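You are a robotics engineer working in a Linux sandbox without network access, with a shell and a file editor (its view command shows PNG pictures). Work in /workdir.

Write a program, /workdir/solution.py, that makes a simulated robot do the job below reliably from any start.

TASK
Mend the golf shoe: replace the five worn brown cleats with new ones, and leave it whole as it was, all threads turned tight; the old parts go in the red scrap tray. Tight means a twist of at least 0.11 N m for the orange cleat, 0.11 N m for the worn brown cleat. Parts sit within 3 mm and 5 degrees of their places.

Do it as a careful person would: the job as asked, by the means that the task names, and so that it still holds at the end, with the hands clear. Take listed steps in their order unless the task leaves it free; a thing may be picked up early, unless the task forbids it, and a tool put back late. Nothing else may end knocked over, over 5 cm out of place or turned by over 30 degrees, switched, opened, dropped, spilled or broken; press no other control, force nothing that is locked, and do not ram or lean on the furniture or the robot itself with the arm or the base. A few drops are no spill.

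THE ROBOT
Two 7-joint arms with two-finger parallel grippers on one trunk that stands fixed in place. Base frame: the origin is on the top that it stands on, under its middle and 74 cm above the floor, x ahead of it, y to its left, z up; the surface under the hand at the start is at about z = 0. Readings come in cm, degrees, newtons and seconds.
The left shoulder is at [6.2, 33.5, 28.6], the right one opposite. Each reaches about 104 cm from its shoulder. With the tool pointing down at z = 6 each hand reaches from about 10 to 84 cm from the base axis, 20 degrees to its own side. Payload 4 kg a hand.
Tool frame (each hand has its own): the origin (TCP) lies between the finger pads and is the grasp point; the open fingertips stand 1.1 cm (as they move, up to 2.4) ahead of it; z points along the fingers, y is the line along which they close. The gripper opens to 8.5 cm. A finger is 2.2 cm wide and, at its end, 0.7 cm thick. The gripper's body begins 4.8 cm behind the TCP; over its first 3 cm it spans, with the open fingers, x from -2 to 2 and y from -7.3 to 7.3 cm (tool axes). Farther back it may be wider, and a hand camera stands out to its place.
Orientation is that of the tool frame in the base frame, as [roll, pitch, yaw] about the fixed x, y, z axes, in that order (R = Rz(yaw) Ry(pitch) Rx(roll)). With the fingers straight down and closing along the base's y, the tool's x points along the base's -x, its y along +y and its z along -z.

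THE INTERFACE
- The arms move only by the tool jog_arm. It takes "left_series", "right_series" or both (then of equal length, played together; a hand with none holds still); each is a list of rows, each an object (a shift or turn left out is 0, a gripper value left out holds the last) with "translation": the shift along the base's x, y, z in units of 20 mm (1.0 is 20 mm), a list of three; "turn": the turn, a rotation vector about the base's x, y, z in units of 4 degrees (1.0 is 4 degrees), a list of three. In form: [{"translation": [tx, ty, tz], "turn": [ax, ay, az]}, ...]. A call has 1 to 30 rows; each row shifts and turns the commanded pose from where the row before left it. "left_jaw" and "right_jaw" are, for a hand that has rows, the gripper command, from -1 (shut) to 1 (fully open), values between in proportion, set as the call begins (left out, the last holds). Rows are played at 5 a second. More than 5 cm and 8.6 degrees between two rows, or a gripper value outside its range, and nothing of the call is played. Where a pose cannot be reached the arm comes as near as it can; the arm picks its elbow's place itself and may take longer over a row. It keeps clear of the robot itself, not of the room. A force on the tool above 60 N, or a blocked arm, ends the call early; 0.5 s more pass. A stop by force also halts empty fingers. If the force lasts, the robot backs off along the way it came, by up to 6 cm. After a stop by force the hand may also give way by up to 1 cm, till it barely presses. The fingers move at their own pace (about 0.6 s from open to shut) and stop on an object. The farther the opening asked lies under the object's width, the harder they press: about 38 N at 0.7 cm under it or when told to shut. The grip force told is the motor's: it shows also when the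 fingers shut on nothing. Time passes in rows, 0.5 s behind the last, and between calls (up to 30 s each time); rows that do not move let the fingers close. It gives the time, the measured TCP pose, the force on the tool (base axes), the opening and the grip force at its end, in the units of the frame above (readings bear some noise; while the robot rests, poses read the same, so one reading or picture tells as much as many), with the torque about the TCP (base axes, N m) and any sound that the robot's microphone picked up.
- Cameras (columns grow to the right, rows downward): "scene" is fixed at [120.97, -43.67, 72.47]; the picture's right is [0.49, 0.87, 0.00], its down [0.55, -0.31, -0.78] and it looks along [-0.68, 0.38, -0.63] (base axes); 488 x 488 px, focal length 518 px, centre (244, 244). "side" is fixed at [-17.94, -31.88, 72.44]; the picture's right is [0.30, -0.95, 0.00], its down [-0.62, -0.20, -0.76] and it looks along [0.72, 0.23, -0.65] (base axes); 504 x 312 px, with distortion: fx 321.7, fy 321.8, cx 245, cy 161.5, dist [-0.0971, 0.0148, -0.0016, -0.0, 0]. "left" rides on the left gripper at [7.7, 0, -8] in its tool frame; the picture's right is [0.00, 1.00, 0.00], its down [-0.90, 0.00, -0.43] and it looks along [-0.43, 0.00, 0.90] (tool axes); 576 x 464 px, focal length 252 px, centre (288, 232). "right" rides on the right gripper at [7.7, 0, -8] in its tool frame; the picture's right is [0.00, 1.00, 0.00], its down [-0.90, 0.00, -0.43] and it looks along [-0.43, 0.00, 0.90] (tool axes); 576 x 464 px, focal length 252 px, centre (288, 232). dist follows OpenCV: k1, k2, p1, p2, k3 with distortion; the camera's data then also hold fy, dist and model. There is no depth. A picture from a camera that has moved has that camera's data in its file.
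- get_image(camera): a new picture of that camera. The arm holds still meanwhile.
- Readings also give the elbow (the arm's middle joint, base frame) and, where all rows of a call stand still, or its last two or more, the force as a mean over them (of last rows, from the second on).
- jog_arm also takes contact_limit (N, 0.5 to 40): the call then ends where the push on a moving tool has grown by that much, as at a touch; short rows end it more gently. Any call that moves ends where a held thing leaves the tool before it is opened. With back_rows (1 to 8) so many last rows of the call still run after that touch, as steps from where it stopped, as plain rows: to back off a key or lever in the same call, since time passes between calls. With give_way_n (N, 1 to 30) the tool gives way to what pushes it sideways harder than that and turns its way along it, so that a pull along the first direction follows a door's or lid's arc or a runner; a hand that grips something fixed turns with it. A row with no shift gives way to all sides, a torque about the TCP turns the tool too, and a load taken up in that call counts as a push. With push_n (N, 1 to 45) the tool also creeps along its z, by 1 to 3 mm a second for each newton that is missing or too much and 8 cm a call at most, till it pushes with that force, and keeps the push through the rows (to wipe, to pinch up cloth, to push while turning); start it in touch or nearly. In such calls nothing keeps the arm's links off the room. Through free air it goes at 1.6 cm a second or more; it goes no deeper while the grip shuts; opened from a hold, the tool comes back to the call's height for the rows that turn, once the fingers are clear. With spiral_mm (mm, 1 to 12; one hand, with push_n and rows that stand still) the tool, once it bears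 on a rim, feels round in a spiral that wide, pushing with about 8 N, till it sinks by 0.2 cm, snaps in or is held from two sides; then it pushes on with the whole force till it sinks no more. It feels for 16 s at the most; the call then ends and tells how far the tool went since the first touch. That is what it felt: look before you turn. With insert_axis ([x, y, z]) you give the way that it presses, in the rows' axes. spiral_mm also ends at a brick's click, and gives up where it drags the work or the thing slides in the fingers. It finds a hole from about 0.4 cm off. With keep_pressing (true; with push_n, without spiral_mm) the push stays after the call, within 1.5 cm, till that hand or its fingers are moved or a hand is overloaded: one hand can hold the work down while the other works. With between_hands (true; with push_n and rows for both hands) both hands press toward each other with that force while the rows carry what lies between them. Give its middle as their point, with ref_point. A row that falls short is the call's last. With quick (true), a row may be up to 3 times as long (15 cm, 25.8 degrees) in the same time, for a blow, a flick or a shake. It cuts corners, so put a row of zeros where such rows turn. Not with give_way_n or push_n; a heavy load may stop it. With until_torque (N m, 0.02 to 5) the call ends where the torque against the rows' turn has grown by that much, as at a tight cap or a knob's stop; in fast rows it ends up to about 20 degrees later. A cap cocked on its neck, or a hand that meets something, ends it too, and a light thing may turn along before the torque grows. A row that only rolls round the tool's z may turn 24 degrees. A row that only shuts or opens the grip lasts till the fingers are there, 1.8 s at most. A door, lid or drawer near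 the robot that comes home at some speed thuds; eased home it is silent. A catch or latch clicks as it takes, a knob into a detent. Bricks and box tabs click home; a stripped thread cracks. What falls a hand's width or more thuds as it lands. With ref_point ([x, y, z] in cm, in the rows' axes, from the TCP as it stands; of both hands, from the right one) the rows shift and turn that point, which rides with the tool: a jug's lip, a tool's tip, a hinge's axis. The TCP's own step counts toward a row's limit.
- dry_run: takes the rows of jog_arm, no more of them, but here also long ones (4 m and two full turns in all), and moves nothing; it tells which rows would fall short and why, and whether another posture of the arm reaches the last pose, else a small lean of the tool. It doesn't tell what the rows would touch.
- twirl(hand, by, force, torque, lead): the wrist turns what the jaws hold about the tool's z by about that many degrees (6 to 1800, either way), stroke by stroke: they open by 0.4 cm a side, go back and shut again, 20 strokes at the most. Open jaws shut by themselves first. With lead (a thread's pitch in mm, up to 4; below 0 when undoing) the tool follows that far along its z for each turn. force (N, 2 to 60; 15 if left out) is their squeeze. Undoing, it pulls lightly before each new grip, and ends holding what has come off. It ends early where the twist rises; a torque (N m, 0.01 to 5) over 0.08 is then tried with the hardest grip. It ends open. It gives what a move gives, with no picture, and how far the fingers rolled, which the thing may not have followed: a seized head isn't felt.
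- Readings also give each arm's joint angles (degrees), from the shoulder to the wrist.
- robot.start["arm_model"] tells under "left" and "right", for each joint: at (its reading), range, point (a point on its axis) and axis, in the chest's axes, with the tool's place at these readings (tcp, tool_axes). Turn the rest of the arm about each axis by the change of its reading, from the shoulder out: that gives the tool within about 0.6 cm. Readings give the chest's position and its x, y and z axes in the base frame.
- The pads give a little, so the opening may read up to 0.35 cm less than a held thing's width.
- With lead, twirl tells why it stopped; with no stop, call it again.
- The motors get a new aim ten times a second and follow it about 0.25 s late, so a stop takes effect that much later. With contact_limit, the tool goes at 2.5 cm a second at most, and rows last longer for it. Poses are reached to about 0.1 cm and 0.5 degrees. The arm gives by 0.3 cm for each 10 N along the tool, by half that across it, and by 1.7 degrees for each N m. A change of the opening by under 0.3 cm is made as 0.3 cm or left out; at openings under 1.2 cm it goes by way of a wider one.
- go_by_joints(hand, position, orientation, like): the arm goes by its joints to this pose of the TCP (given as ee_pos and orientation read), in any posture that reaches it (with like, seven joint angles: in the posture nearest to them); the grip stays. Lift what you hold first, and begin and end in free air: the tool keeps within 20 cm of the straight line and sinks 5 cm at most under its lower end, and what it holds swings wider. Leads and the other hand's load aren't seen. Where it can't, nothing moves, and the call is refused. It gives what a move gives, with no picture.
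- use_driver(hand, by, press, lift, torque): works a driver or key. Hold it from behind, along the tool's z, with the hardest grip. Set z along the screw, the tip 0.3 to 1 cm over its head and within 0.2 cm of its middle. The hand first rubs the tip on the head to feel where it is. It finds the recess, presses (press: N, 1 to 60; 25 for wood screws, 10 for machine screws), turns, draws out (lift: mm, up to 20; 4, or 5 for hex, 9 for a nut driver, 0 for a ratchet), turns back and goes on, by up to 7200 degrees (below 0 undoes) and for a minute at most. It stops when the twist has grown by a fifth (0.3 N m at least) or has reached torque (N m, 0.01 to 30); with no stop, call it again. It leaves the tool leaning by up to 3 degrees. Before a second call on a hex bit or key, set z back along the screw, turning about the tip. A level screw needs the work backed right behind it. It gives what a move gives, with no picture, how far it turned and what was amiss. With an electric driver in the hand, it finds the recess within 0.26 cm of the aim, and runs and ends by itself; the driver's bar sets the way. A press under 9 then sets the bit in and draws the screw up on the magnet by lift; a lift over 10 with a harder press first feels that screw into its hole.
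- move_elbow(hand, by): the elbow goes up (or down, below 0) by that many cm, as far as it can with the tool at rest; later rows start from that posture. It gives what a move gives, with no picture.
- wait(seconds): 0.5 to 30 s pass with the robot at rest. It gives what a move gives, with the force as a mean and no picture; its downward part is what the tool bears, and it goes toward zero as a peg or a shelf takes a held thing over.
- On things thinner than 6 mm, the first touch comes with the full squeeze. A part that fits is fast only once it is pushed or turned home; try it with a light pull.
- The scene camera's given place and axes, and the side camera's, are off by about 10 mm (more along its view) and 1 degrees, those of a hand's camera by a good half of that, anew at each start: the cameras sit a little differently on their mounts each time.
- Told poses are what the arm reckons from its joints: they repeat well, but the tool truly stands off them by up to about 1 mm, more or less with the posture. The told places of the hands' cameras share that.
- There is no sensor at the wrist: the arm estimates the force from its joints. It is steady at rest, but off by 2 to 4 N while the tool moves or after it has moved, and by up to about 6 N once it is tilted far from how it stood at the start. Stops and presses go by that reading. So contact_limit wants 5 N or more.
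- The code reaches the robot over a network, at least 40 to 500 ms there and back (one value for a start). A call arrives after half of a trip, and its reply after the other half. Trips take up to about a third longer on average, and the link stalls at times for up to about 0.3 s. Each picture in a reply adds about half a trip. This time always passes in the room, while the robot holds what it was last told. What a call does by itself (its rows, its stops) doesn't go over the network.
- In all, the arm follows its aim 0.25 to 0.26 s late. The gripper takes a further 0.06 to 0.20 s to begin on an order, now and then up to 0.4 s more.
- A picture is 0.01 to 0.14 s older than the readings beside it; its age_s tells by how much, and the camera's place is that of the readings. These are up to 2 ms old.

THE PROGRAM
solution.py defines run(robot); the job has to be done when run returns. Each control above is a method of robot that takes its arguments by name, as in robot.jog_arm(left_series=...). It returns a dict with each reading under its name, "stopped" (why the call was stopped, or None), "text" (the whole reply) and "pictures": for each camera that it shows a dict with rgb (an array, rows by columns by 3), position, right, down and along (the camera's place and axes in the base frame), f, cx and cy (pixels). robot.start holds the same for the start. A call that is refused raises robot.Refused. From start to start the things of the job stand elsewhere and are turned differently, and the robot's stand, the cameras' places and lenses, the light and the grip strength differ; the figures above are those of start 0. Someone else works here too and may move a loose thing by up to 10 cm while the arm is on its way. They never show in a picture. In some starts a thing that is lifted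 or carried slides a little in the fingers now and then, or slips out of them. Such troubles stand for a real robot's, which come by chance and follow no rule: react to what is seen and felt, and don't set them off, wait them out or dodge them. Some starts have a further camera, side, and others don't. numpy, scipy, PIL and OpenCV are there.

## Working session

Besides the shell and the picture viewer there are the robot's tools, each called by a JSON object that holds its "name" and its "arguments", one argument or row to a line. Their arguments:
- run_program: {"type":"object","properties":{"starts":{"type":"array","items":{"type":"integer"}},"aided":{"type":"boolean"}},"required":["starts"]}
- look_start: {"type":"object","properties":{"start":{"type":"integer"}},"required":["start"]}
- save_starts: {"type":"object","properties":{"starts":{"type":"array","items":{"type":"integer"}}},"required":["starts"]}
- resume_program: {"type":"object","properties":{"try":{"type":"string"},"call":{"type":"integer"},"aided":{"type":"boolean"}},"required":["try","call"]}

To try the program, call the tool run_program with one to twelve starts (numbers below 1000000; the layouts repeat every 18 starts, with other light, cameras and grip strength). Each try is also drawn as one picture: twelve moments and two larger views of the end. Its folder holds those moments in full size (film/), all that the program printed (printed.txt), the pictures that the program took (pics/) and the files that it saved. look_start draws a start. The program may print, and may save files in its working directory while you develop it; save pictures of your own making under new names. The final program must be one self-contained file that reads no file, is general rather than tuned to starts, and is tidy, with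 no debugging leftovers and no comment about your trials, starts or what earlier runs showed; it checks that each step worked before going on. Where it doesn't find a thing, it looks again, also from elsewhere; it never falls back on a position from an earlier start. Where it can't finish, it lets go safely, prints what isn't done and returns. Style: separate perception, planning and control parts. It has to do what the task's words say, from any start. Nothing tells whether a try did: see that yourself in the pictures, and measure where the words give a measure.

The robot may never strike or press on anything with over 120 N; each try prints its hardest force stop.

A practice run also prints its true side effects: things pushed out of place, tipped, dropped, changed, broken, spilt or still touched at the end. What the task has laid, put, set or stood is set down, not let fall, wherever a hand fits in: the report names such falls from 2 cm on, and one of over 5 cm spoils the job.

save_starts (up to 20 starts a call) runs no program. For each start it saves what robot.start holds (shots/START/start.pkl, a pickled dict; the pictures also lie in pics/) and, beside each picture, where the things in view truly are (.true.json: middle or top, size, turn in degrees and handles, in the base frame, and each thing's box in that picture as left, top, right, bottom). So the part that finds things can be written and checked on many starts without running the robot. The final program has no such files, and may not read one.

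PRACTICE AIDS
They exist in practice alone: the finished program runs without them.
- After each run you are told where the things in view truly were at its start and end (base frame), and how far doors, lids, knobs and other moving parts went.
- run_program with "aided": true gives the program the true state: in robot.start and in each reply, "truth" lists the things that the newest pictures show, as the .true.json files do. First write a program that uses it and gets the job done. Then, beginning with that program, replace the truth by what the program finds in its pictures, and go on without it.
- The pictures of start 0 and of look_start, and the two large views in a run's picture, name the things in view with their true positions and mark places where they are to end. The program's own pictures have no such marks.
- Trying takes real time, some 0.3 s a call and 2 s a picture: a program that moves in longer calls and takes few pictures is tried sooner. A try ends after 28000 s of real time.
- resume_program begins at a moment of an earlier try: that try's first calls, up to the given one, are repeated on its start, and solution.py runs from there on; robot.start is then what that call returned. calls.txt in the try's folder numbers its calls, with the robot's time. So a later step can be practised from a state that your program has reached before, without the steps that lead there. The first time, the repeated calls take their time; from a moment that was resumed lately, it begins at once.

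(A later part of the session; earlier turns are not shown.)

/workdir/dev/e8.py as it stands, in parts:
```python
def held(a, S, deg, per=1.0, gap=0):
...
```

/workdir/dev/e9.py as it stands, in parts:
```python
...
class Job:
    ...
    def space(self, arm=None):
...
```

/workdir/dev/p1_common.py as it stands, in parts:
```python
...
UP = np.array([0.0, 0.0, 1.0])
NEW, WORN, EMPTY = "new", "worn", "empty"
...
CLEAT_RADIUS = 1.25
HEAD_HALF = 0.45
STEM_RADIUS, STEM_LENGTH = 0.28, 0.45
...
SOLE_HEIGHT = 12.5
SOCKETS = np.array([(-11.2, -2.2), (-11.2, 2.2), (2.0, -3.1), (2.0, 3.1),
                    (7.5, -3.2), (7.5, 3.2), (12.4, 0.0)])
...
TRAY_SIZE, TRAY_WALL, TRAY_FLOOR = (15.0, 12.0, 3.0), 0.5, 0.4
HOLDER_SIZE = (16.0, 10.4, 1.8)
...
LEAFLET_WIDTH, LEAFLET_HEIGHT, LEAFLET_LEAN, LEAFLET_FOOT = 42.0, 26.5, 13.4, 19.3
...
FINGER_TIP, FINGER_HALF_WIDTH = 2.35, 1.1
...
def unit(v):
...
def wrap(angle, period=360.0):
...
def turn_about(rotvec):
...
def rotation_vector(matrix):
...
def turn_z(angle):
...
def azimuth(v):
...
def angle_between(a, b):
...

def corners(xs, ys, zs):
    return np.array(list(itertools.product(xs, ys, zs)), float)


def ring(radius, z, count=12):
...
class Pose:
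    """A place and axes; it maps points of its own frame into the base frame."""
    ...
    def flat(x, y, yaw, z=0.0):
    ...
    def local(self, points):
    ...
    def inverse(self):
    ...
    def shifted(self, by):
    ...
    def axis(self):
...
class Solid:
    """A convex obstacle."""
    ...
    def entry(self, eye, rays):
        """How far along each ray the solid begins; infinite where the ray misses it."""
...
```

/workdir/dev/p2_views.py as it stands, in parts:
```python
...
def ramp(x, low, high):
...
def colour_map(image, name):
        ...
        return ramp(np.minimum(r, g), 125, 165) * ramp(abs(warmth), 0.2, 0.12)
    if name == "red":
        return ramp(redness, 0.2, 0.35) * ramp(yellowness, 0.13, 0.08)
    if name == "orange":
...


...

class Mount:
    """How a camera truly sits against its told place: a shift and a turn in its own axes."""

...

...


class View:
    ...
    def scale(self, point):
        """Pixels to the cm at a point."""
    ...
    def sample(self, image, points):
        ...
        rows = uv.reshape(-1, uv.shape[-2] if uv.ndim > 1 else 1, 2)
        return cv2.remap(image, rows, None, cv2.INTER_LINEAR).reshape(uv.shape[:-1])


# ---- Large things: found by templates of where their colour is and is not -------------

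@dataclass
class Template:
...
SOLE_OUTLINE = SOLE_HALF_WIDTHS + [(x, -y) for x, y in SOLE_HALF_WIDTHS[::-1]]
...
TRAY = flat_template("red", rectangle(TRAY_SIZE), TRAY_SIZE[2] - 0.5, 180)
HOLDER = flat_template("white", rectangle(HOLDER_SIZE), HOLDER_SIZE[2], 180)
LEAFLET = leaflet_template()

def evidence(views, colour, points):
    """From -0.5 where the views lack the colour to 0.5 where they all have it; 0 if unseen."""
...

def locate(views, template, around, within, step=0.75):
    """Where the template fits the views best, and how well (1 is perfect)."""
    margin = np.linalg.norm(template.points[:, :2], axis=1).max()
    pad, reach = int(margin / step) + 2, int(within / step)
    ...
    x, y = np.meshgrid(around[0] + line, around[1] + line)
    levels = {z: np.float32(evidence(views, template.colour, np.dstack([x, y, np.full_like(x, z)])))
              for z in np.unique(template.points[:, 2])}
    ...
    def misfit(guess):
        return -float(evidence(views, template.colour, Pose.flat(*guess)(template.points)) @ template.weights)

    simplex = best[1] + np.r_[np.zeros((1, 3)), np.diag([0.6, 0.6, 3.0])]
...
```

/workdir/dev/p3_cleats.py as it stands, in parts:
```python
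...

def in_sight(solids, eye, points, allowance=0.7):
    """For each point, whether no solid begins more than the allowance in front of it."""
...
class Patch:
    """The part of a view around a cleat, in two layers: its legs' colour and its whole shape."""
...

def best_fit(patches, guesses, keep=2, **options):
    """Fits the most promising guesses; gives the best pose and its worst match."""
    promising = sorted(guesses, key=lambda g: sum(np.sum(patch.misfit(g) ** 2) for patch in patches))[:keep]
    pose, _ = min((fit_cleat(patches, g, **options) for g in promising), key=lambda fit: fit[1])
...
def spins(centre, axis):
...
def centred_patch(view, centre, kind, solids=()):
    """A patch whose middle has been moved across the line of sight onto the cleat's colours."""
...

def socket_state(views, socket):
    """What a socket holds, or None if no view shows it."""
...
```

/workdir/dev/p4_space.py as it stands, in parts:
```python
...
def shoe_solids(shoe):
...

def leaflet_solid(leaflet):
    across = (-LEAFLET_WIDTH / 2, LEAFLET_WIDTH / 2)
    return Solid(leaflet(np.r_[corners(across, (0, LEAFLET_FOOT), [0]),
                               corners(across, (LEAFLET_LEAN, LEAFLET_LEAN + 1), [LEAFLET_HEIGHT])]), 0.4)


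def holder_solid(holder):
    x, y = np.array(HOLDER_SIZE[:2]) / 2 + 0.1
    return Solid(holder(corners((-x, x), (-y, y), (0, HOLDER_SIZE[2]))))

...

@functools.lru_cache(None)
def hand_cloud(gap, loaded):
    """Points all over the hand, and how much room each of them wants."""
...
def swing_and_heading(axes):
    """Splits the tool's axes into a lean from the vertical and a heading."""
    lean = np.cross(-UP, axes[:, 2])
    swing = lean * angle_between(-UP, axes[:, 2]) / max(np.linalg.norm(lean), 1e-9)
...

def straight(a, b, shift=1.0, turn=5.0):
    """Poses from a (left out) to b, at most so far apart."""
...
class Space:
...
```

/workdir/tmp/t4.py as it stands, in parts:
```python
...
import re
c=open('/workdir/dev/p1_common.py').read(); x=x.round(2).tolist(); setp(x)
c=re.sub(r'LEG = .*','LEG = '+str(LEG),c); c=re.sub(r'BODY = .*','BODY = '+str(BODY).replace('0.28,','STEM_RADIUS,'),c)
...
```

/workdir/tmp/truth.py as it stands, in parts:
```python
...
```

```bash
cd /workdir
python3 - <<'E'
v=open('dev/p2_views.py').read()
v=v.replace('''    if name == "red":
''','''    if name == "blue":
        return ramp(warmth, -0.09, -0.15) * ramp(b, 70, 100) * ramp(b, 215, 185)
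    if name == "red":
''')
old=v[v.index('def evidence('):v.index('    margin = np.linalg.norm(template.points')]
new='''def evidence(views, colour, points, solids=()):
    """From -0.5 where the views lack the colour to 0.5 where they all have it; 0 if unseen."""
    total, count = 0.0, 0.0
    for view in views:
        seen = view.sees(points, solids)
        total = total + seen * (view.sample(view.colour(colour), points) - 0.5)
        count = count + seen
    return total / np.maximum(count, 1)


def agreement(view, template, pose, solids=()):
    """The share of the template that the view shows, and how well that share fits."""
    points, inside = pose(template.points), template.weights > 0
    seen = view.sees(points, solids) * abs(template.weights)
    share = min(seen[part].sum() / abs(template.weights[part]).sum() for part in (inside, ~inside))
    return share, 2 * evidence([view], template.colour, points, solids) @ template.weights / max(seen.sum(), 1e-6)


def locate(views, template, around, within, solids=(), step=0.75):
    """Where the template fits the views best, and how well (1 is perfect)."""
'''
v=v.replace(old,new)
v=v.replace("np.dstack([x, y, np.full_like(x, z)])))","np.dstack([x, y, np.full_like(x, z)]), solids))")
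v=v.replace('''        return -float(evidence(views, template.colour, Pose.flat(*guess)(template.points)) @ template.weights)
''','''        points = Pose.flat(*guess)(template.points)
        return -float(evidence(views, template.colour, points, solids) @ template.weights)
''')
v=v.replace('''        return cv2.remap(image, rows, None, cv2.INTER_LINEAR).reshape(uv.shape[:-1])
''','''        return cv2.remap(image, rows, None, cv2.INTER_LINEAR).reshape(uv.shape[:-1])

    def sees(self, points, solids=()):
        """1 for the points in the picture that neither the fingers nor the solids hide, else 0."""
        return self.sample(self.free, points) * in_sight(solids, self.camera.p, points)
''')
c=open('dev/p3_cleats.py').read()
ins=c[c.index('def in_sight'):c.index('@functools.lru_cache(None)\ndef cleat_parts')]
c=c.replace(ins,'')
v=v.replace('class Mount:',ins+'class Mount:')
open('dev/p2_views.py','w').write(v)
new='''def triangulate(patches):
    """The point nearest to the patches' lines of sight."""
    flatten = [np.eye(3) - np.outer(p.frame.axis, p.frame.axis) + 1e-3 * np.eye(3) for p in patches]
    return np.linalg.solve(sum(flatten), sum(f @ p.frame.p for f, p in zip(flatten, patches)))


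def find_cleat(views, near, kind, solids):
    """The pose of a loose cleat, however it lies, from views from different sides; and its match."""
    centre = triangulate([centred_patch(view, near, kind) for view in views])
    axes = [UP, -UP] + [turn_z(bearing) @ turn_about([0, lean, 0]) @ UP
                        for lean in (27, 58, 90, 125, 155) for bearing in range(0, 360, 30)]
    patches = [Patch(view, centre, kind, solids) for view in views]
    guesses = [min(spins(centre, axis), key=lambda g: squared_misfit(patches, g)) for axis in axes]
    pose, _ = best_fit(patches, guesses, 10)
    pose, match = best_fit([Patch(view, pose.p, kind, solids) for view in views], [pose])
    if abs(pose.axis[2]) > np.cos(np.radians(11)):
        pose = Pose(pose.p, turn_between(pose.axis, UP * np.sign(pose.axis[2])) @ pose.R)
    return pose, match


def find_again(view, cleat, kind, solids=(), rise=0.03):
    """A cleat that lies as before, at about the same height and place; and its match."""
    guesses = [g for d in np.r_[ring(0.4, 0, 6), np.zeros((1, 3))] for g in spins(cleat.p + d, cleat.axis)]
    return best_fit([Patch(view, cleat.p, kind, solids)], guesses, leeway=(1, 1, rise, 2, 2))


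def find_in_hand(view, expected):
    """A new cleat's pose in the tool frame, and its match."""
    tool = view.tool
    patch = Patch(view, tool(expected.p), NEW)
    for angles, leeway in ((range(-20, 21, 10), 0.1), (range(-180, 180, 15), 0.5)):
        axes = [turn_about([0, angle, 0]) @ unit(expected.axis * (1, 0, 1)) for angle in angles]
        guesses = [tool @ g for axis in axes for g in spins(expected.p * (1, 0, 1), axis)]
        pose, match = best_fit([patch], guesses, 3, leeway=(2 * leeway, 0.05, leeway, 1, 30), axes=tool.R)
        if match > 0.93:
            break
    return tool.inverse() @ pose, match


def spot_cleats(view, kind, low, high, z, step=0.25):
    """Places at height z, between two corners, where the view shows something like a cleat."""
    x, y = np.meshgrid(np.arange(low[0], high[0], step), np.arange(low[1], high[1], step))
    points = np.dstack([x, y, np.full_like(x, z)])
    u, v = np.meshgrid(*[np.arange(-10, 11) * step] * 2)
    disc, rim = np.hypot(u, v) < 1.2, abs(np.hypot(u, v) - 2.15) < 0.3
    mean = lambda layer, part: cv2.filter2D(layer, -1, np.float32(part / part.sum()))
    colour = lambda name: view.sample(view.colour(name) * view.free, points)
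    if kind == WORN:
        brown = colour("brown")
        score = mean(brown, disc) - 1.5 * mean(brown, rim) - 3 * mean(colour("orange"), disc) - 0.15
    else:
        orange, dark = colour("orange"), colour("black") * (1 - colour("brown"))
        sides = [mean(dark, rim & (u * dx + v * dy > 1.5)) for dx, dy, _ in ring(1, 0, 8)]
        lone = mean(dark + orange, disc) - np.max(sides, axis=0) - 0.25
        score = np.maximum(1.6 * (mean(orange, disc) - mean(orange, rim)), lone * (mean(view.sample(view.free, points), rim) > 0.99))
    score = cv2.GaussianBlur(np.float32(score), (0, 0), 1.5)
    peaks = (score > 0.22) & (score >= cv2.dilate(score, np.uint8(np.hypot(u, v) < 2.1)))
    return [p for p in points[peaks] if is_plain(view, p)]


def is_plain(view, point):
    """Whether the view is near and steep enough to show a cleat at the point."""
    return view.scale(point) > 3.5 and angle_between(view.camera.p - point, UP) < 65


'''
c=c.replace('def socket_state(',new+'def socket_state(')
c=c.replace('''def best_fit(patches, guesses, keep=2, **options):''','''def squared_misfit(patches, pose):
    return sum(np.sum(patch.misfit(pose) ** 2) for patch in patches)


def best_fit(patches, guesses, keep=2, **options):''').replace("key=lambda g: sum(np.sum(patch.misfit(g) ** 2) for patch in patches))[:keep]","key=lambda g: squared_misfit(patches, g))[:keep]")
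open('dev/p3_cleats.py','w').write(c)
p=open('dev/p1_common.py').read()
p=p.replace('''def corners(''','''def turn_between(a, b):
    """The shortest turn that takes direction a to direction b."""
    hinge = np.cross(a, b)
    return turn_about(hinge * angle_between(a, b) / max(np.linalg.norm(hinge), 1e-9))


def corners(''')
open('dev/p1_common.py','w').write(p)
s=open('dev/p4_space.py').read()
old=s[s.index('    lean = np.cross(-UP, axes[:, 2])'):s.index('def straight(')]
s=s.replace(old,'''    lean = turn_between(-UP, axes[:, 2])
    return rotation_vector(lean), azimuth(-(lean.T @ axes)[:, 0])


''')
open('dev/p4_space.py','w').write(s)
E
cat > dev/p5_layout.py <<'E'


@dataclass(eq=False)
class Sighting:
    """A loose cleat: where it was seen, from how far, and how often taking it has failed."""
    kind: str
    p: np.ndarray
    distance: float
    failures: int = 0


class Layout:
    """What is known of the things on the table."""
    MOVABLE = {"leaflet": LEAFLET, "holder": HOLDER, "tray": TRAY}
    TABLE = ((-10, -85), (115, 85))

    def __init__(self, shoulders):
        self.robot = robot_solids(shoulders)
        self.shoe, self.shoe_solids = None, []
        self.places, self.place_solids = {}, {}
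        self.sockets = [None] * len(SOCKETS)
        self.loose, self.overviews = [], []

    def set_shoe(self, pose):
        self.shoe, self.shoe_solids = pose, shoe_solids(pose)

    def set_place(self, name, pose):
        build = {"leaflet": leaflet_solids, "holder": holder_solids, "tray": tray_solids}[name]
        self.places[name], self.place_solids[name] = pose, build(pose)

    def socket(self, index):
        return self.shoe((*SOCKETS[index], SOLE_HEIGHT))

    def furniture(self, *but):
        return self.robot + self.shoe_solids + [s for name, solids in self.place_solids.items()
                                                if name not in but for s in solids]

    def solids(self, but=None):
        """Everything, but for a cleat at the given point."""
        centres = [s.p for s in self.loose] + [self.socket(i) + UP * HEAD_HALF
                                               for i, kind in enumerate(self.sockets) if kind in (NEW, WORN)]
        return self.furniture() + [cleat_solid(c) for c in centres if but is None or np.linalg.norm(c - but) > 1.5]

    def is_over(self, name, size, point, margin=0.0):
        return name in self.places and (abs(self.places[name].local(point)[:2]) < np.array(size[:2]) / 2 - margin).all()

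    def in_tray(self, point):
        return self.is_over("tray", TRAY_SIZE, point, TRAY_WALL)

    def strays(self, kind):
        """The loose cleats that still have to be taken."""
        return [s for s in self.loose if s.kind == kind and not (kind == WORN and self.in_tray(s.p))]

    def is_bare(self, point, radius):
        """Whether there is table, and nothing else, around the point."""
        around = point * (1, 1, 0) + np.r_[ring(radius, 0), ring(radius / 2, 0)]
        return (evidence(self.overviews, "blue", around, self.furniture()).min() > 0.1
                and min(solid.distance(point * (1, 1, 0) + UP) for solid in self.solids()) > radius)

    def notice(self, view, held=()):
        """Takes in what a view shows; held are the solids of what is in the fingers."""
        for name, template in self.MOVABLE.items():
            if name in self.places:
                self.follow_place(view, name, template, self.furniture(name) + list(held))
        screens = self.furniture("holder", "tray") + list(held)
        for kind in (NEW, WORN):
            self.update_loose(view, kind, self.cleats_in(view, kind, screens), self.furniture() + list(held))

    def follow_place(self, view, name, template, screens):
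        share, fit = agreement(view, template, self.places[name], screens)
        if share > 0.4 and fit < 0.45:
            pose, _ = locate([view], template, self.places[name].p, 11, screens)
            share, better = agreement(view, template, pose, screens)
            if share > 0.5 and better > max(0.6, fit + 0.25):
                self.set_place(name, pose)

    def cleats_in(self, view, kind, screens):
        eye, found = view.camera.p, []
        for point in spot_cleats(view, kind, *self.TABLE, 0.9):
            raised = point + (eye - point) * (HOLDER_SIZE[2] - 0.2) / (eye[2] - point[2])
            point = raised if self.is_over("holder", HOLDER_SIZE, raised, 0.7) else point
            if in_sight(screens, eye, point + ring(0.6, 0, 4)).sum() > 2:
                found.append(point)
        seated = [self.socket(i) for i, held in enumerate(self.sockets) if held != EMPTY]
        for point in spot_cleats(view, kind, self.shoe.p - 18, self.shoe.p + 18, SOLE_HEIGHT + 0.6):
            on_sole = cv2.pointPolygonTest(np.float32(SOLE_OUTLINE), tuple(self.shoe.local(point)[:2]), True) > 0.3
            if (on_sole and in_sight(screens, eye, point + ring(1.0, 0, 4)).all()
                    and all(np.linalg.norm((point - s)[:2]) > 1.9 for s in seated)):
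                found.append(point)
        return found

    def update_loose(self, view, kind, points, screens):
        unseen = [s for s in self.loose if s.kind == kind]
        for point in points:
            distance = np.linalg.norm(point - view.camera.p)
            twin = min(unseen, key=lambda s: np.linalg.norm(s.p - point), default=None)
            if twin is None or np.linalg.norm(twin.p - point) > 2.4:
                self.loose.append(Sighting(kind, point, distance))
                continue
            unseen.remove(twin)
            if distance < 1.3 * twin.distance:
                twin.p, twin.distance = point, distance
        for s in unseen:
            near_enough = np.linalg.norm(s.p - view.camera.p) < max(1.1 * s.distance, 32)
            if near_enough and is_plain(view, s.p) and view.sees(s.p + ring(2.0, 0.2), screens).min() > 0.9:
                self.loose.remove(s)


# ---- Grasps: a cleat is held by its rim; its angle in the hand is 0 if the stem points ahead

LOW_TILT, HIGH_TILT = -40.0, 63.0
GRASP_TILTS = (-40, -30, -20, -10, 0, 10, 20, 30, 37, 45, 52, 58, 63)
APPROACH, LIFT = 4.5, 0.8


def angle_in_hand(axis):
    return azimuth((-axis[2], axis[0]))


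def resting_height(axis):
    """How far a cleat's origin is above its lowest point."""
    level = np.hypot(*axis[:2])
    return max(CLEAT_RADIUS * level + HEAD_HALF * abs(axis[2]), STEM_RADIUS * level + (HEAD_HALF + STEM_LENGTH) * axis[2])


def way_to_rest(angle):
    """The most upright lean at which a cleat held at this angle can rest, and the tool's tilt for it."""
    return next((lean, wrap(angle - lean)) for lean in (0, -90, 90, 180)
                if LOW_TILT - 4 <= wrap(angle - lean) <= HIGH_TILT + 4)


def next_tilt(lean):
    """The tilt of the grasp by which a cleat at rest at this lean comes nearer to upright."""
    return {0: 0.0, 90: HIGH_TILT - 90}.get(lean, HIGH_TILT)


def pad_point(tilt, room, angle=None):
    """Where on the pads to take a cleat that has this much room under it, and how well it is held there.

    Given the angle in the hand, the fingers also leave room for setting it down later.
    """
    x, depth = np.meshgrid(np.arange(-0.9, 0.91, 0.05), np.arange(-0.1, 0.71, 0.05))

    def drop(tilt):
        return (FINGER_HALF_WIDTH + np.sign(tilt) * x) * abs(np.sin(np.radians(tilt))) + depth * np.cos(np.radians(tilt))

    hold = np.minimum(np.minimum(FINGER_HALF_WIDTH - abs(x), depth), HEAD_HALF)
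    merit = hold - 0.05 * abs(x) - 0.02 * depth - 10 * np.maximum(drop(tilt) - room, 0)
    if angle is not None:
        lean, later = way_to_rest(angle)
        merit -= 0.6 * np.maximum(drop(later) - resting_height(turn_about([0, lean, 0]) @ UP) + 0.12, 0)
    best = np.unravel_index(np.argmax(merit), merit.shape)
    return np.array([x[best], 0, FINGER_TIP - depth[best]]), float(merit[best])


def grasp_way(grasp):
    """The poses from where the approach begins to the grasp, and those of lifting and leaving."""
    before, lifted = grasp.shifted(-APPROACH * grasp.axis), grasp.shifted(LIFT * UP)
    return [before] + straight(before, grasp, 1.5), [lifted] + straight(lifted, before.shifted(LIFT * UP), 1.5)


def plan_grasps(space, cleat, kind, gap, least_room=0.0):
    """Tool poses that take the cleat, the best first."""
    level = np.cross(cleat.axis, UP) if abs(cleat.axis[2]) < 0.999 else (0, 1, 0)
    rated = []
    for bearing in range(0, 360, 10):
        y = turn_about(bearing * cleat.axis) @ unit(level)
        if abs(y[2]) > 0.45:
            continue
        steepest = unit(-UP + y[2] * y)
        plumb = np.column_stack([np.cross(y, steepest), y, steepest])
        aligned = -angle_in_hand(plumb.T @ cleat.axis)
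        for tilt in GRASP_TILTS + ((aligned,) if 1 < abs(aligned) and LOW_TILT < aligned < HIGH_TILT else ()):
            axes = turn_about(tilt * y) @ plumb
            slack = space.reach.slack(Pose(cleat.p - (FINGER_TIP - 0.4) * axes[:, 2], axes))
            if slack < 0.3:
                continue
            angle = angle_in_hand(axes.T @ cleat.axis) if kind == NEW else None
            regrips = 0 if angle is None or abs(angle) < 4 else 1 + abs(way_to_rest(angle)[0]) // 90
            for spare in (0.2, 0.42, 0.65):
                point, hold = pad_point(tilt, resting_height(cleat.axis) - spare - abs(y[2]) * (gap / 2 + 0.75), angle)
                grasp = Pose(cleat.p - axes @ point, axes)
                ground, room = space.room(grasp)
                if hold > -0.02 and ground > 0 and room > least_room:
                    rated.append((100 * regrips + 0.5 * abs(tilt) + 450 * max(0.3 - hold, 0) + 60 * (HEAD_HALF - hold)
                                  + 30 * max(1.2 - room, 0) + 4 * max(5 - slack, 0) + 100 * abs(y[2]), grasp))
                    break
    for _, grasp in sorted(rated, key=lambda item: item[0]):
        poses = sum(grasp_way(grasp), [])
        if all(space.clearance(p) > min(least_room, 0) and space.reach.slack(p) > -0.5 for p in poses):
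            yield grasp


@dataclass
class Regrip:
    """Setting a held cleat down and taking it anew: the two tool poses, and the cleat at rest."""
    release: Pose
    grasp: Pose
    cleat: Pose

    def swing(self):
        """The way of the open fingers from one pose to the other, on both sides of the cleat all along."""
        rotvec = rotation_vector(self.grasp.R @ self.release.R.T)
        first, last = self.release.local(self.cleat.p), self.grasp.local(self.cleat.p)
        poses = []
        for share in np.linspace(0, 1, int(np.linalg.norm(rotvec) / 6) + 2):
            axes = turn_about(share * rotvec) @ self.release.R
            pose = Pose(self.cleat.p - axes @ (first + share * (last - first)), axes)
            tips = pose(corners((-FINGER_HALF_WIDTH, FINGER_HALF_WIDTH), [0], [FINGER_TIP]))
            poses.append(pose.shifted(UP * max(0.45 - tips[:, 2].min(), 0)))
        return poses


def plan_regrips(space, layout, held, now):
    """Ways to bring a held cleat (its pose in the tool frame) nearer to stem ahead, the best first."""
    lean, tilt = way_to_rest(angle_in_hand(held.axis))
    height = resting_height(turn_about([0, lean, 0]) @ UP)
    point, _ = pad_point(next_tilt(lean), height - 0.2, wrap(next_tilt(lean) + lean))
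    rated = []
    for radius, bearing in itertools.product(range(34, 82, 6), range(-96, 97, 8)):
        spot = space.reach.shoulder * (1, 1, 0) + turn_z(bearing) @ (radius, 0, height)
        if not layout.is_bare(spot, 6.5):
            continue
        for roll in range(-100, 101, 20):
            first, second = (tool_axes(space.reach.heading(spot, roll), t) for t in (tilt, next_tilt(lean)))
            plan = Regrip(Pose(spot - first @ held.p, first), Pose(spot - second @ point, second), Pose(spot, first @ held.R))
            slack = min(space.reach.slack(p) for p in [plan.release] + straight(plan.release, plan.grasp, 10, 30))
            if slack > 0.5:
                rated.append((0.5 * np.linalg.norm(spot - now.p) + 0.3 * np.linalg.norm(spot - layout.shoe.p)
                              + 0.1 * abs(space.reach.roll(plan.release) - space.reach.roll(now))
                              + 6 * max(5 - slack, 0), plan))
    for _, plan in sorted(rated, key=lambda item: item[0]):
        if all(space.room(p)[1] > 1.5 for p in plan.swing()[::2] + [plan.grasp]):
            yield plan


def plan_scrapping(space, layout, held):
    """Tool poses that set a held cleat on the tray's floor, clear of those in it; the best first."""
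    tray, rated = layout.places["tray"], []
    others = [s.p for s in layout.loose if layout.in_tray(s.p)]
    for x, y, heading, tilt in itertools.product((-4.2, -2.1, 0, 2.1, 4.2), (-2.4, 0, 2.4), range(0, 360, 30),
                                                 (0, -12, 12, 24, 36)):
        axes = tool_axes(tray.yaw + heading, tilt)
        spot = tray((x, y, TRAY_FLOOR + max(resting_height(axes @ held.axis), 1.0)))
        pose = Pose(spot - axes @ held.p, axes)
        slack = space.reach.slack(pose)
        if slack > 0.3:
            apart = min((np.linalg.norm((p - spot)[:2]) for p in others), default=9)
            rated.append((abs(tilt) + 3 * max(4 - slack, 0) + 25 * max(3.8 - apart, 0) - np.hypot(x, y), pose))
    for least_room in (0.3, -0.3):
        for _, pose in sorted(rated, key=lambda item: item[0]):
            if all(space.clearance(pose.shifted(UP * z)) > least_room for z in (0.5, 2, 4)):
                yield pose
E
python3 - <<'E'
s=open('/workdir/dev/p4_space.py').read()
s=s.replace('''def leaflet_solid(leaflet):
    across = (-LEAFLET_WIDTH / 2, LEAFLET_WIDTH / 2)
    return Solid(leaflet(np.r_[corners(across, (0, LEAFLET_FOOT), [0]),
                               corners(across, (LEAFLET_LEAN, LEAFLET_LEAN + 1), [LEAFLET_HEIGHT])]), 0.4)''','''def leaflet_solids(leaflet):
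    across = (-LEAFLET_WIDTH / 2, LEAFLET_WIDTH / 2)
    return [Solid(leaflet(np.r_[corners(across, (0, LEAFLET_FOOT), [0]),
                                corners(across, (LEAFLET_LEAN, LEAFLET_LEAN + 1), [LEAFLET_HEIGHT])]), 0.4)]''')
s=s.replace('def holder_solid(holder):','def holder_solids(holder):').replace('return Solid(holder(corners((-x, x), (-y, y), (0, HOLDER_SIZE[2]))))','return [Solid(holder(corners((-x, x), (-y, y), (0, HOLDER_SIZE[2]))))]')
open('/workdir/dev/p4_space.py','w').write(s)
E
cat >> tmp/common.py <<'E'
SH={'left':np.array([6,33,28.56]),'right':np.array([6,-33,28.56])}
def layout_of(run):
    V,sh=cal_log(run); L=Layout(list(SH.values())); L.set_shoe(sh); high=[v for v in V if v.tag=='high']; L.overviews=high
    for n,ar,w in (('leaflet',sh.p,45),('holder',sh((25,0,0)),18),('tray',sh.p,45)):
        P,s=locate(high,L.MOVABLE[n],ar,w,L.shoe_solids); L.set_place(n,P)
    L.sockets=[socket_state([v for v in V if v.tag=='cal'],L.socket(i)) for i in range(7)]
    return V,L
def draw_solids(v,solids,im=None):
    im=np.uint8(np.clip(v.image,0,255)).copy()
    for s in solids:
        x,y=np.meshgrid(np.arange(v.width),np.arange(v.height)); r=np.dstack([(x-v.centre[0])/v.focal[0],(y-v.centre[1])/v.focal[1],np.ones_like(x)])@v.camera.R.T
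        m=np.uint8(np.isfinite(s.entry(v.camera.p,r))); cv2.drawContours(im,cv2.findContours(m,cv2.RETR_LIST,cv2.CHAIN_APPROX_NONE)[0],-1,(0,255,0),1)
    return im
E
cat > tmp/t6.py <<'E'
exec(open('/workdir/tmp/common.py').read())
for run in RUNS:
    t=time.time(); V,L=layout_of(run); i=int(run.split('start')[1])
    T=np.array(sorted({tuple(t['centre']) for v in V for t in v.truth or [] if 'orange' in t['name'] and 'centre' in t and t['centre'][2]<5}))
    tt={t['name']:t for v in V for t in v.truth or [] if 'centre' in t}
    lf=Pose.flat(*tt['leaflet']['centre'][:2],tt['leaflet']['yaw'])@Pose.flat(0,-9.65,0)
    print(run,'leaflet err',lf.local(L.places['leaflet'].p)[:2],round(wrap(L.places['leaflet'].yaw-lf.yaw),1),'holder',L.places['holder'].p[:2]-tt['white cleat holder']['centre'][:2],'tray',L.places['tray'].p[:2]-tt['red scrap tray']['centre'][:2],round(time.time()-t,1))
    p0={k:v.p for k,v in L.places.items()}; o=''; t=time.time()
    for v in V:
        L.notice(v); d=[np.linalg.norm(T[:,:2]-s.p[:2],axis=1).min() if s.kind==NEW else 9 for s in L.loose]
        o+=f' {sum(x<1.5 for x in d)}'+''.join(f'[{s.kind[0]}{s.p.round().astype(int)}]' for s,x in zip(L.loose,d) if x>=1.5)
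    print('  ',o,round((time.time()-t)/len(V),2),[k for k in p0 if np.linalg.norm(p0[k]-L.places[k].p)>0])
E
export OMP_NUM_THREADS=1; python3 tmp/t6.py
```

```text
011_start0 leaflet err [-0.13 -0.02] 0.2 holder [0.28 0.06] tray [0.15 0.29] 3.2
    5 5 5[w[31 54  1]] 5[w[31 54  1]] 5[w[31 54  1]] 5[w[31 54  1]] 5[w[31 54  1]] 4[n[88  0  1]][w[31 54  1]] 4[n[88  0  1]][w[31 54  1]][w[32 42  1]] 4[n[88  0  1]][w[31 54  1]][w[32 42  1]] 4[n[88  0  1]][w[31 54  1]][w[32 42  1]] 4[n[88  0  1]][w[31 54  1]][w[32 42  1]] 4[n[88  0  1]][w[31 54  1]][w[32 42  1]] 4[n[88  0  1]][w[31 54  1]][w[32 42  1]] 4[n[88  0  1]][w[31 54  1]][w[32 42  1]] 4[n[88  0  1]][w[31 54  1]][w[32 42  1]] 4[n[88  0  1]][w[31 54  1]][w[32 42  1]] 4[n[88  0  1]][w[31 54  1]][w[32 42  1]] 5[w[31 54  1]][w[32 42  1]] 5[w[31 54  1]][w[32 42  1]] 5[w[31 54  1]][w[32 42  1]] 5[w[31 54  1]][w[32 42  1]] 0.31 []
011_start17 leaflet err [-0.37  0.02] 0.2 holder [ 0.29 -0.06] tray [-0.08 -0.23] 3.2
    5 5[w[ 77 -45   1]][w[ 78 -42   1]] 5[w[ 77 -45   1]][w[ 78 -42   1]][w[ 31 -66   1]][w[ 31 -52   1]] 5[w[ 77 -45   1]][w[ 78 -42   1]][w[ 31 -66   1]][w[ 31 -52   1]][w[ 14 -42   1]] 5[w[ 77 -45   1]][w[ 78 -42   1]][w[ 31 -66   1]][w[ 31 -52   1]][w[ 14 -42   1]] 5[w[ 77 -45   1]][w[ 78 -42   1]][w[ 31 -66   1]][w[ 31 -52   1]][w[ 14 -42   1]] 5[w[ 77 -45   1]][w[ 78 -42   1]][w[ 31 -66   1]][w[ 31 -52   1]][w[ 14 -42   1]] 5[w[ 77 -45   1]][w[ 78 -42   1]][w[ 31 -66   1]][w[ 31 -52   1]][w[ 14 -42   1]] 5[w[ 77 -45   1]][w[ 78 -42   1]][w[ 31 -66   1]][w[ 31 -52   1]][w[ 14 -42   1]] 5[w[ 77 -45   1]][w[ 78 -42   1]][w[ 31 -66   1]][w[ 31 -52   1]][w[ 14 -42   1]] 5[w[ 77 -45   1]][w[ 78 -42   1]][w[ 31 -66   1]][w[ 31 -52   1]][w[ 14 -42   1]] 5[w[ 77 -45   1]][w[ 78 -42   1]][w[ 31 -66   1]][w[ 31 -52   1]][w[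 14 -42   1]] 5[w[ 77 -45   1]][w[ 78 -42   1]][w[ 31 -66   1]][w[ 31 -52   1]][w[ 14 -42   1]] 5[w[ 77 -45   1]][w[ 78 -42   1]][w[ 31 -66   1]][w[ 31 -52   1]][w[ 14 -42   1]] 5[w[ 77 -45   1]][w[ 78 -42   1]][w[ 31 -66   1]][w[ 31 -52   1]][w[ 14 -42   1]] 5[w[ 77 -45   1]][w[ 78 -42   1]][w[ 31 -66   1]][w[ 31 -52   1]][w[ 14 -42   1]] 5[w[ 77 -45   1]][w[ 78 -42   1]][w[ 31 -66   1]][w[ 31 -52   1]][w[ 14 -42   1]] 5[w[ 77 -45   1]][w[ 78 -42   1]][w[ 31 -66   1]][w[ 31 -52   1]][w[ 14 -42   1]] 5[w[ 77 -45   1]][w[ 78 -42   1]][w[ 31 -66   1]][w[ 31 -52   1]][w[ 14 -42   1]] 5[w[ 77 -45   1]][w[ 78 -42   1]][w[ 31 -66   1]][w[ 31 -52   1]][w[ 14 -42   1]] 5[w[ 77 -45   1]][w[ 78 -42   1]][w[ 31 -66   1]][w[ 31 -52   1]][w[ 14 -42   1]] 5[w[ 77 -45   1]][w[ 78 -42   1]][w[ 31 -66   1]][w[ 31 -52   1]][w[ 14 -42   1]] 0.34 []
011_start10 leaflet err [-0.09  0.49] 0.3 holder [0.13 0.17] tray [ 0.31 -0.23] 2.9
    3 4[w[78  7  1]][w[82  7  1]] 4[w[78  7  1]][w[82  7  1]][w[ 78 -44   1]][w[104 -44   1]][w[ 78 -26   1]][w[82 -7  1]][w[104  -7   1]] 5[w[78  7  1]][w[82  7  1]][w[ 78 -44   1]][w[104 -44   1]][w[ 78 -26   1]][w[82 -7  1]][w[104  -7   1]][w[ 78 -62   1]][w[104 -61   1]] 5[w[78  7  1]][w[82  7  1]][w[ 78 -44   1]][w[104 -44   1]][w[ 78 -26   1]][w[82 -7  1]][w[104  -7   1]][w[ 77 -61   1]][w[104 -61   1]][w[ 80 -61   1]][w[ 84 -61   1]] 5[w[78  7  1]][w[82  7  1]][w[ 78 -44   1]][w[104 -44   1]][w[ 78 -26   1]][w[82 -7  1]][w[104  -7   1]][w[ 77 -61   1]][w[104 -61   1]][w[ 80 -61   1]][w[ 84 -61   1]] 5[w[78  7  1]][w[82  7  1]][w[ 78 -44   1]][w[104 -44   1]][w[ 78 -26   1]][w[82 -7  1]][w[104  -7   1]][w[ 77 -61   1]][w[104 -61   1]][w[ 80 -61   1]][w[ 84 -61   1]] 5[w[78  7  1]][w[82  7  1]][w[ 78 -44   1]][w[104 -44   1]][w[ 78 -26   1]][w[82 -7  1]][w[104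  -7   1]][w[ 77 -61   1]][w[104 -61   1]][w[ 80 -61   1]][w[ 84 -61   1]] 5[w[78  7  1]][w[82  7  1]][w[ 78 -44   1]][w[104 -44   1]][w[ 78 -26   1]][w[82 -7  1]][w[104  -7   1]][w[ 77 -61   1]][w[104 -61   1]][w[ 80 -61   1]][w[ 84 -61   1]] 5[w[78  7  1]][w[82  7  1]][w[ 78 -44   1]][w[104 -44   1]][w[ 78 -26   1]][w[82 -7  1]][w[104  -7   1]][w[ 77 -61   1]][w[104 -61   1]][w[ 80 -61   1]][w[ 84 -61   1]] 5[w[78  7  1]][w[82  7  1]][w[ 78 -44   1]][w[104 -44   1]][w[ 78 -26   1]][w[82 -7  1]][w[104  -7   1]][w[ 77 -61   1]][w[104 -61   1]][w[ 80 -61   1]][w[ 84 -61   1]] 5[w[78  7  1]][w[82  7  1]][w[ 78 -44   1]][w[104 -44   1]][w[ 78 -26   1]][w[82 -7  1]][w[104  -7   1]][w[ 77 -61   1]][w[104 -61   1]][w[ 80 -61   1]][w[ 84 -61   1]] 5[w[78  7  1]][w[82  7  1]][w[ 78 -44   1]][w[104 -44   1]][w[ 78 -26   1]][w[82 -7  1]][w[104  -7   1]][w[ 77 -61   1]][w[104 -61   1]][w[ 80 -61   1]][w[ 84 -61   1]] 5[w[78  7  1]][w[82  7  1]][w[ 78 -44   1]][w[104 -44   1]][w[ 78 -26   1]][w[82 -7  1]][w[104  -7   1]][w[ 77 -61   1]][w[104 -61   1]][w[ 80 -61   1]][w[ 84 -61   1]] 5[w[78  7  1]][w[82  7  1]][w[ 78 -44   1]][w[104 -44   1]][w[ 78 -26   1]][w[82 -7  1]][w[104  -7   1]][w[ 77 -61   1]][w[104 -61   1]][w[ 80 -61   1]][w[ 84 -61   1]] 5[w[78  7  1]][w[82  7  1]][w[ 78 -44   1]][w[104 -44   1]][w[ 78 -26   1]][w[82 -7  1]][w[104  -7   1]][w[ 77 -61   1]][w[104 -61   1]][w[ 80 -61   1]][w[ 84 -61   1]] 5[w[78  7  1]][w[82  7  1]][w[ 78 -44   1]][w[104 -44   1]][w[ 78 -26   1]][w[82 -7  1]][w[104  -7   1]][w[ 77 -61   1]][w[104 -61   1]][w[ 80 -61   1]][w[ 84 -61   1]] 5[w[78  7  1]][w[82  7  1]][w[ 78 -44   1]][w[104 -44   1]][w[ 78 -26   1]][w[82 -7  1]][w[104  -7   1]][w[ 77 -61   1]][w[104 -61   1]][w[ 80 -61   1]][w[ 84 -61   1]] 5[w[78  7  1]][w[82  7  1]][w[ 78 -44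   1]][w[104 -44   1]][w[ 78 -26   1]][w[82 -7  1]][w[104  -7   1]][w[ 77 -61   1]][w[104 -61   1]][w[ 80 -61   1]][w[ 84 -61   1]] 5[w[78  7  1]][w[82  7  1]][w[ 78 -44   1]][w[104 -44   1]][w[ 78 -26   1]][w[82 -7  1]][w[104  -7   1]][w[ 77 -61   1]][w[104 -61   1]][w[ 80 -61   1]][w[ 84 -61   1]] 5[w[78  7  1]][w[82  7  1]][w[ 78 -44   1]][w[104 -44   1]][w[ 78 -26   1]][w[82 -7  1]][w[104  -7   1]][w[ 77 -61   1]][w[104 -61   1]][w[ 80 -61   1]][w[ 84 -61   1]] 5[w[78  7  1]][w[82  7  1]][w[ 78 -44   1]][w[104 -44   1]][w[ 78 -26   1]][w[82 -7  1]][w[104  -7   1]][w[ 77 -61   1]][w[104 -61   1]][w[ 80 -61   1]][w[ 84 -61   1]] 0.34 []
012_start28 leaflet err [0.29 0.57] 0.7 holder [ 0.06 -0.23] tray [ 0.12 -0.11] 3.0
    3 3 3[w[ 78 -44   1]][w[ 88 -44   1]][w[78 -6  1]][w[105  -6   1]] 4[w[78 -6  1]][w[105  -6   1]][w[ 78 -61   1]][w[ 83 -61   1]][w[ 87 -61   1]][w[ 95 -61   1]][w[ 99 -61   1]] 5[w[78 -6  1]][w[105  -6   1]][w[ 78 -60   1]][w[ 83 -61   1]][w[ 87 -61   1]][w[ 95 -61   1]][w[ 99 -61   1]] 5[w[78 -6  1]][w[105  -6   1]][w[ 78 -60   1]][w[ 83 -61   1]][w[ 87 -61   1]][w[ 95 -61   1]][w[ 99 -61   1]] 5[w[78 -6  1]][w[105  -6   1]][w[ 78 -60   1]][w[ 83 -61   1]][w[ 87 -61   1]][w[ 95 -61   1]][w[ 99 -61   1]] 5[w[78 -6  1]][w[105  -6   1]][w[ 78 -60   1]][w[ 83 -61   1]][w[ 87 -61   1]][w[ 95 -61   1]][w[ 99 -61   1]] 5[w[78 -6  1]][w[105  -6   1]][w[ 78 -60   1]][w[ 83 -61   1]][w[ 87 -61   1]][w[ 95 -61   1]][w[ 99 -61   1]] 5[w[78 -6  1]][w[105  -6   1]][w[ 78 -60   1]][w[ 83 -61   1]][w[ 87 -61   1]][w[ 95 -61   1]][w[ 99 -61   1]] 5[w[78 -6  1]][w[105  -6   1]][w[ 78 -60   1]][w[ 83 -61   1]][w[ 87 -61   1]][w[ 95 -61   1]][w[ 99 -61   1]] 5[w[78 -6  1]][w[105  -6   1]][w[ 78 -60   1]][w[ 83 -61   1]][w[ 87 -61   1]][w[ 95 -61   1]][w[ 99 -61   1]]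 5[w[78 -6  1]][w[105  -6   1]][w[ 78 -60   1]][w[ 83 -61   1]][w[ 87 -61   1]][w[ 95 -61   1]][w[ 99 -61   1]] 5[w[78 -6  1]][w[105  -6   1]][w[ 78 -60   1]][w[ 83 -61   1]][w[ 87 -61   1]][w[ 95 -61   1]][w[ 99 -61   1]] 5[w[78 -6  1]][w[105  -6   1]][w[ 78 -60   1]][w[ 83 -61   1]][w[ 87 -61   1]][w[ 95 -61   1]][w[ 99 -61   1]] 5[w[78 -6  1]][w[105  -6   1]][w[ 78 -60   1]][w[ 83 -61   1]][w[ 87 -61   1]][w[ 95 -61   1]][w[ 99 -61   1]] 5[w[78 -6  1]][w[105  -6   1]][w[ 78 -60   1]][w[ 83 -61   1]][w[ 87 -61   1]][w[ 95 -61   1]][w[ 99 -61   1]] 5[w[78 -6  1]][w[105  -6   1]][w[ 78 -60   1]][w[ 83 -61   1]][w[ 87 -61   1]][w[ 95 -61   1]][w[ 99 -61   1]] 5[w[78 -6  1]][w[105  -6   1]][w[ 78 -60   1]][w[ 83 -61   1]][w[ 87 -61   1]][w[ 95 -61   1]][w[ 99 -61   1]] 5[w[78 -6  1]][w[105  -6   1]][w[ 78 -60   1]][w[ 83 -61   1]][w[ 87 -61   1]][w[ 95 -61   1]][w[ 99 -61   1]] 0.33 []
012_start4 leaflet err [0.58 0.23] -0.2 holder [0.05 0.02] tray [0.12 0.25] 3.0
    5[w[65 42  1]] 5[w[65 42  1]] 5[w[65 42  1]][w[27 44  1]][w[65 48  1]][w[65 57  1]][w[27 66  1]] 5[w[27 44  1]][w[65 57  1]][w[27 66  1]][w[72 42  1]][w[73 68  1]] 5[w[27 44  1]][w[65 57  1]][w[27 66  1]][w[72 42  1]][w[73 68  1]][w[81 42  1]] 5[w[27 44  1]][w[65 57  1]][w[27 66  1]][w[72 42  1]][w[73 68  1]][w[81 42  1]] 5[w[27 44  1]][w[65 57  1]][w[27 66  1]][w[72 42  1]][w[73 68  1]][w[81 42  1]] 5[w[27 44  1]][w[65 57  1]][w[27 66  1]][w[72 42  1]][w[73 68  1]][w[81 42  1]] 5[w[27 44  1]][w[65 57  1]][w[27 66  1]][w[72 42  1]][w[73 68  1]][w[81 42  1]] 5[w[27 44  1]][w[65 57  1]][w[27 66  1]][w[72 42  1]][w[73 68  1]][w[64 42  1]] 5[w[27 44  1]][w[65 57  1]][w[27 66  1]][w[72 42  1]][w[73 68  1]][w[64 42  1]] 5[w[27 44  1]][w[65 57  1]][w[27 66  1]][w[72 42  1]][w[73 68  1]][w[64 42  1]] 5[w[27 44  1]][w[65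 57  1]][w[27 66  1]][w[72 42  1]][w[73 68  1]][w[64 42  1]] 5[w[27 44  1]][w[65 57  1]][w[27 66  1]][w[72 42  1]][w[73 68  1]][w[64 42  1]] 5[w[27 44  1]][w[65 57  1]][w[27 66  1]][w[72 42  1]][w[73 68  1]][w[64 42  1]] 5[w[27 44  1]][w[65 57  1]][w[27 66  1]][w[72 42  1]][w[73 68  1]][w[64 42  1]] 5[w[27 44  1]][w[65 57  1]][w[27 66  1]][w[72 42  1]][w[73 68  1]][w[64 42  1]] 5[w[27 44  1]][w[65 57  1]][w[27 66  1]][w[72 42  1]][w[73 68  1]][w[64 42  1]] 5[w[27 44  1]][w[65 57  1]][w[27 66  1]][w[72 42  1]][w[73 68  1]][w[64 42  1]] 5[w[27 44  1]][w[65 57  1]][w[27 66  1]][w[72 42  1]][w[73 68  1]][w[64 42  1]] 5[w[27 44  1]][w[65 57  1]][w[27 66  1]][w[72 42  1]][w[73 68  1]][w[64 42  1]] 5[w[27 44  1]][w[65 57  1]][w[27 66  1]][w[72 42  1]][w[73 68  1]][w[64 42  1]] 0.33 []
012_start32 leaflet err [-0.74  0.09] -0.8 holder [-0.63 -0.17] tray [-0.21  0.  ] 3.1
    5 5 5[w[68 45  1]][w[31 48  1]][w[31 52  1]] 4[w[68 45  1]][w[31 48  1]][w[31 52  1]][w[78 68  1]] 5[w[68 45  1]][w[31 48  1]][w[31 52  1]][w[78 68  1]] 5[w[68 45  1]][w[31 48  1]][w[31 52  1]][w[78 68  1]] 5[w[68 45  1]][w[31 48  1]][w[31 52  1]][w[78 68  1]] 5[w[68 45  1]][w[31 48  1]][w[31 52  1]][w[78 68  1]] 5[w[68 45  1]][w[31 48  1]][w[31 52  1]][w[78 68  1]] 5[w[68 45  1]][w[31 48  1]][w[31 52  1]][w[78 68  1]] 5[w[68 45  1]][w[31 48  1]][w[31 52  1]][w[78 68  1]] 5[w[68 45  1]][w[31 48  1]][w[31 52  1]][w[78 68  1]] 4[w[68 45  1]][w[31 48  1]][w[31 52  1]][w[78 68  1]][n[72 -2  1]] 4[w[68 45  1]][w[31 48  1]][w[31 52  1]][w[78 68  1]][n[72 -2  1]] 4[w[68 45  1]][w[31 48  1]][w[31 52  1]][w[78 68  1]][n[72 -2  1]] 4[w[68 45  1]][w[31 48  1]][w[31 52  1]][w[78 68  1]][n[72 -2  1]] 5[w[68 45  1]][w[31 48  1]][w[31 52  1]][w[78 68  1]] 5[w[68 45  1]][w[31 48  1]][w[31 52  1]][w[78 68  1]] 5[w[68 45  1]][w[31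 48  1]][w[31 52  1]][w[78 68  1]] 5[w[68 45  1]][w[31 48  1]][w[31 52  1]][w[78 68  1]] 5[w[68 45  1]][w[31 48  1]][w[31 52  1]][w[78 68  1]] 5[w[68 45  1]][w[31 48  1]][w[31 52  1]][w[78 68  1]] 0.33 []
012_start38 leaflet err [1.94 0.87] 3.5 holder [-0.09 -0.01] tray [0.08 0.07] 3.1
    5 5 5[w[71 43  1]][w[71 46  1]] 5[w[71 43  1]][w[71 46  1]][w[80 42  1]][w[80 78  1]] 5[w[71 43  1]][w[71 46  1]][w[79 42  1]][w[80 78  1]][w[79 51  1]] 5[w[71 43  1]][w[71 46  1]][w[79 42  1]][w[80 78  1]][w[79 51  1]] 5[w[79 42  1]][w[80 78  1]][w[79 51  1]] 5[w[79 42  1]][w[80 78  1]][w[79 51  1]] 5[w[79 42  1]][w[80 78  1]][w[79 51  1]] 5[w[79 42  1]][w[80 78  1]][w[79 51  1]] 5[w[79 42  1]][w[80 78  1]][w[79 51  1]] 5[w[79 42  1]][w[80 78  1]][w[79 51  1]] 5[w[79 42  1]][w[80 78  1]][w[79 51  1]] 5[w[79 42  1]][w[80 78  1]][w[79 51  1]] 5[w[79 42  1]][w[80 78  1]][w[79 51  1]] 5[w[79 42  1]][w[80 78  1]][w[79 51  1]] 5[w[79 42  1]][w[80 78  1]][w[79 51  1]] 5[w[79 42  1]][w[80 78  1]][w[79 51  1]] 5[w[79 42  1]][w[80 78  1]][w[79 51  1]] 5[w[79 42  1]][w[80 78  1]][w[79 51  1]] 5[w[79 42  1]][w[80 78  1]][w[79 51  1]] 5[w[79 42  1]][w[80 78  1]][w[79 51  1]] 0.31 []
012_start47 leaflet err [0.46 0.27] -0.0 holder [-0.01 -0.08] tray [ 0.11 -0.26] 2.9
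    5 5 5[w[36 51  1]][w[36 68  1]] 5[w[36 51  1]][w[36 68  1]][w[83 80  1]] 5[w[36 51  1]][w[36 68  1]][w[83 80  1]] 5[w[36 51  1]][w[36 68  1]][w[83 80  1]] 5[w[36 51  1]][w[36 68  1]][w[83 80  1]] 5[w[36 51  1]][w[36 68  1]][w[83 80  1]] 5[w[36 51  1]][w[36 68  1]][w[83 80  1]] 5[w[36 51  1]][w[36 68  1]][w[83 80  1]] 5[w[36 51  1]][w[36 68  1]][w[83 80  1]] 5[w[36 51  1]][w[36 68  1]][w[83 80  1]] 5[w[36 51  1]][w[36 68  1]][w[83 80  1]] 5[w[36 51  1]][w[36 68  1]][w[83 80  1]] 5[w[36 51  1]][w[36 68  1]][w[83 80  1]] 5[w[36 51  1]][w[36 68  1]][w[83 80  1]] 5[w[36 51  1]][w[36 68  1]][w[83 80  1]] 5[w[36 51  1]][w[36 68  1]][w[83 80  1]] 5[w[36 51  1]][w[36 68  1]][w[83 80  1]] 5[w[36 51  1]][w[36 68  1]][w[83 80  1]] 5[w[36 51  1]][w[36 68  1]][w[83 80  1]] 5[w[36 51  1]][w[36 68  1]][w[83 80  1]] 0.32 []
012_start55 leaflet err [-0.43  0.18] 1.4 holder [0.01 0.04] tray [-0.07 -0.11] 2.9
    4 4 4[w[ 31 -53   1]][w[ 69 -46   1]][w[ 31 -43   1]][w[ 69 -43   1]] 5[w[ 31 -53   1]][w[ 69 -46   1]][w[ 31 -43   1]][w[ 69 -43   1]] 5[w[ 31 -53   1]][w[ 69 -46   1]][w[ 31 -43   1]][w[ 69 -43   1]] 5[w[ 31 -53   1]][w[ 69 -46   1]][w[ 31 -43   1]][w[ 69 -43   1]] 5[w[ 31 -53   1]][w[ 69 -46   1]][w[ 31 -43   1]][w[ 69 -43   1]] 5[w[ 31 -53   1]][w[ 69 -46   1]][w[ 31 -43   1]][w[ 69 -43   1]] 5[w[ 31 -53   1]][w[ 69 -46   1]][w[ 31 -43   1]][w[ 69 -43   1]] 5[w[ 31 -53   1]][w[ 69 -46   1]][w[ 31 -43   1]][w[ 69 -43   1]] 5[w[ 31 -53   1]][w[ 69 -46   1]][w[ 31 -43   1]][w[ 69 -43   1]] 5[w[ 31 -53   1]][w[ 69 -46   1]][w[ 31 -43   1]][w[ 69 -43   1]] 5[w[ 31 -53   1]][w[ 69 -46   1]][w[ 31 -43   1]][w[ 69 -43   1]] 5[w[ 31 -53   1]][w[ 69 -46   1]][w[ 31 -43   1]][w[ 69 -43   1]] 5[w[ 31 -53   1]][w[ 69 -46   1]][w[ 31 -43   1]][w[ 69 -43   1]] 5[w[ 31 -53   1]][w[ 69 -46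   1]][w[ 31 -43   1]][w[ 69 -43   1]] 5[w[ 31 -53   1]][w[ 69 -46   1]][w[ 31 -43   1]][w[ 69 -43   1]] 5[w[ 31 -53   1]][w[ 69 -46   1]][w[ 31 -43   1]][w[ 69 -43   1]] 5[w[ 31 -53   1]][w[ 69 -46   1]][w[ 31 -43   1]][w[ 69 -43   1]] 5[w[ 31 -53   1]][w[ 69 -46   1]][w[ 31 -43   1]][w[ 69 -43   1]] 5[w[ 31 -53   1]][w[ 69 -46   1]][w[ 31 -43   1]][w[ 69 -43   1]] 5[w[ 31 -53   1]][w[ 69 -46   1]][w[ 31 -43   1]][w[ 69 -43   1]] 0.3 []
```

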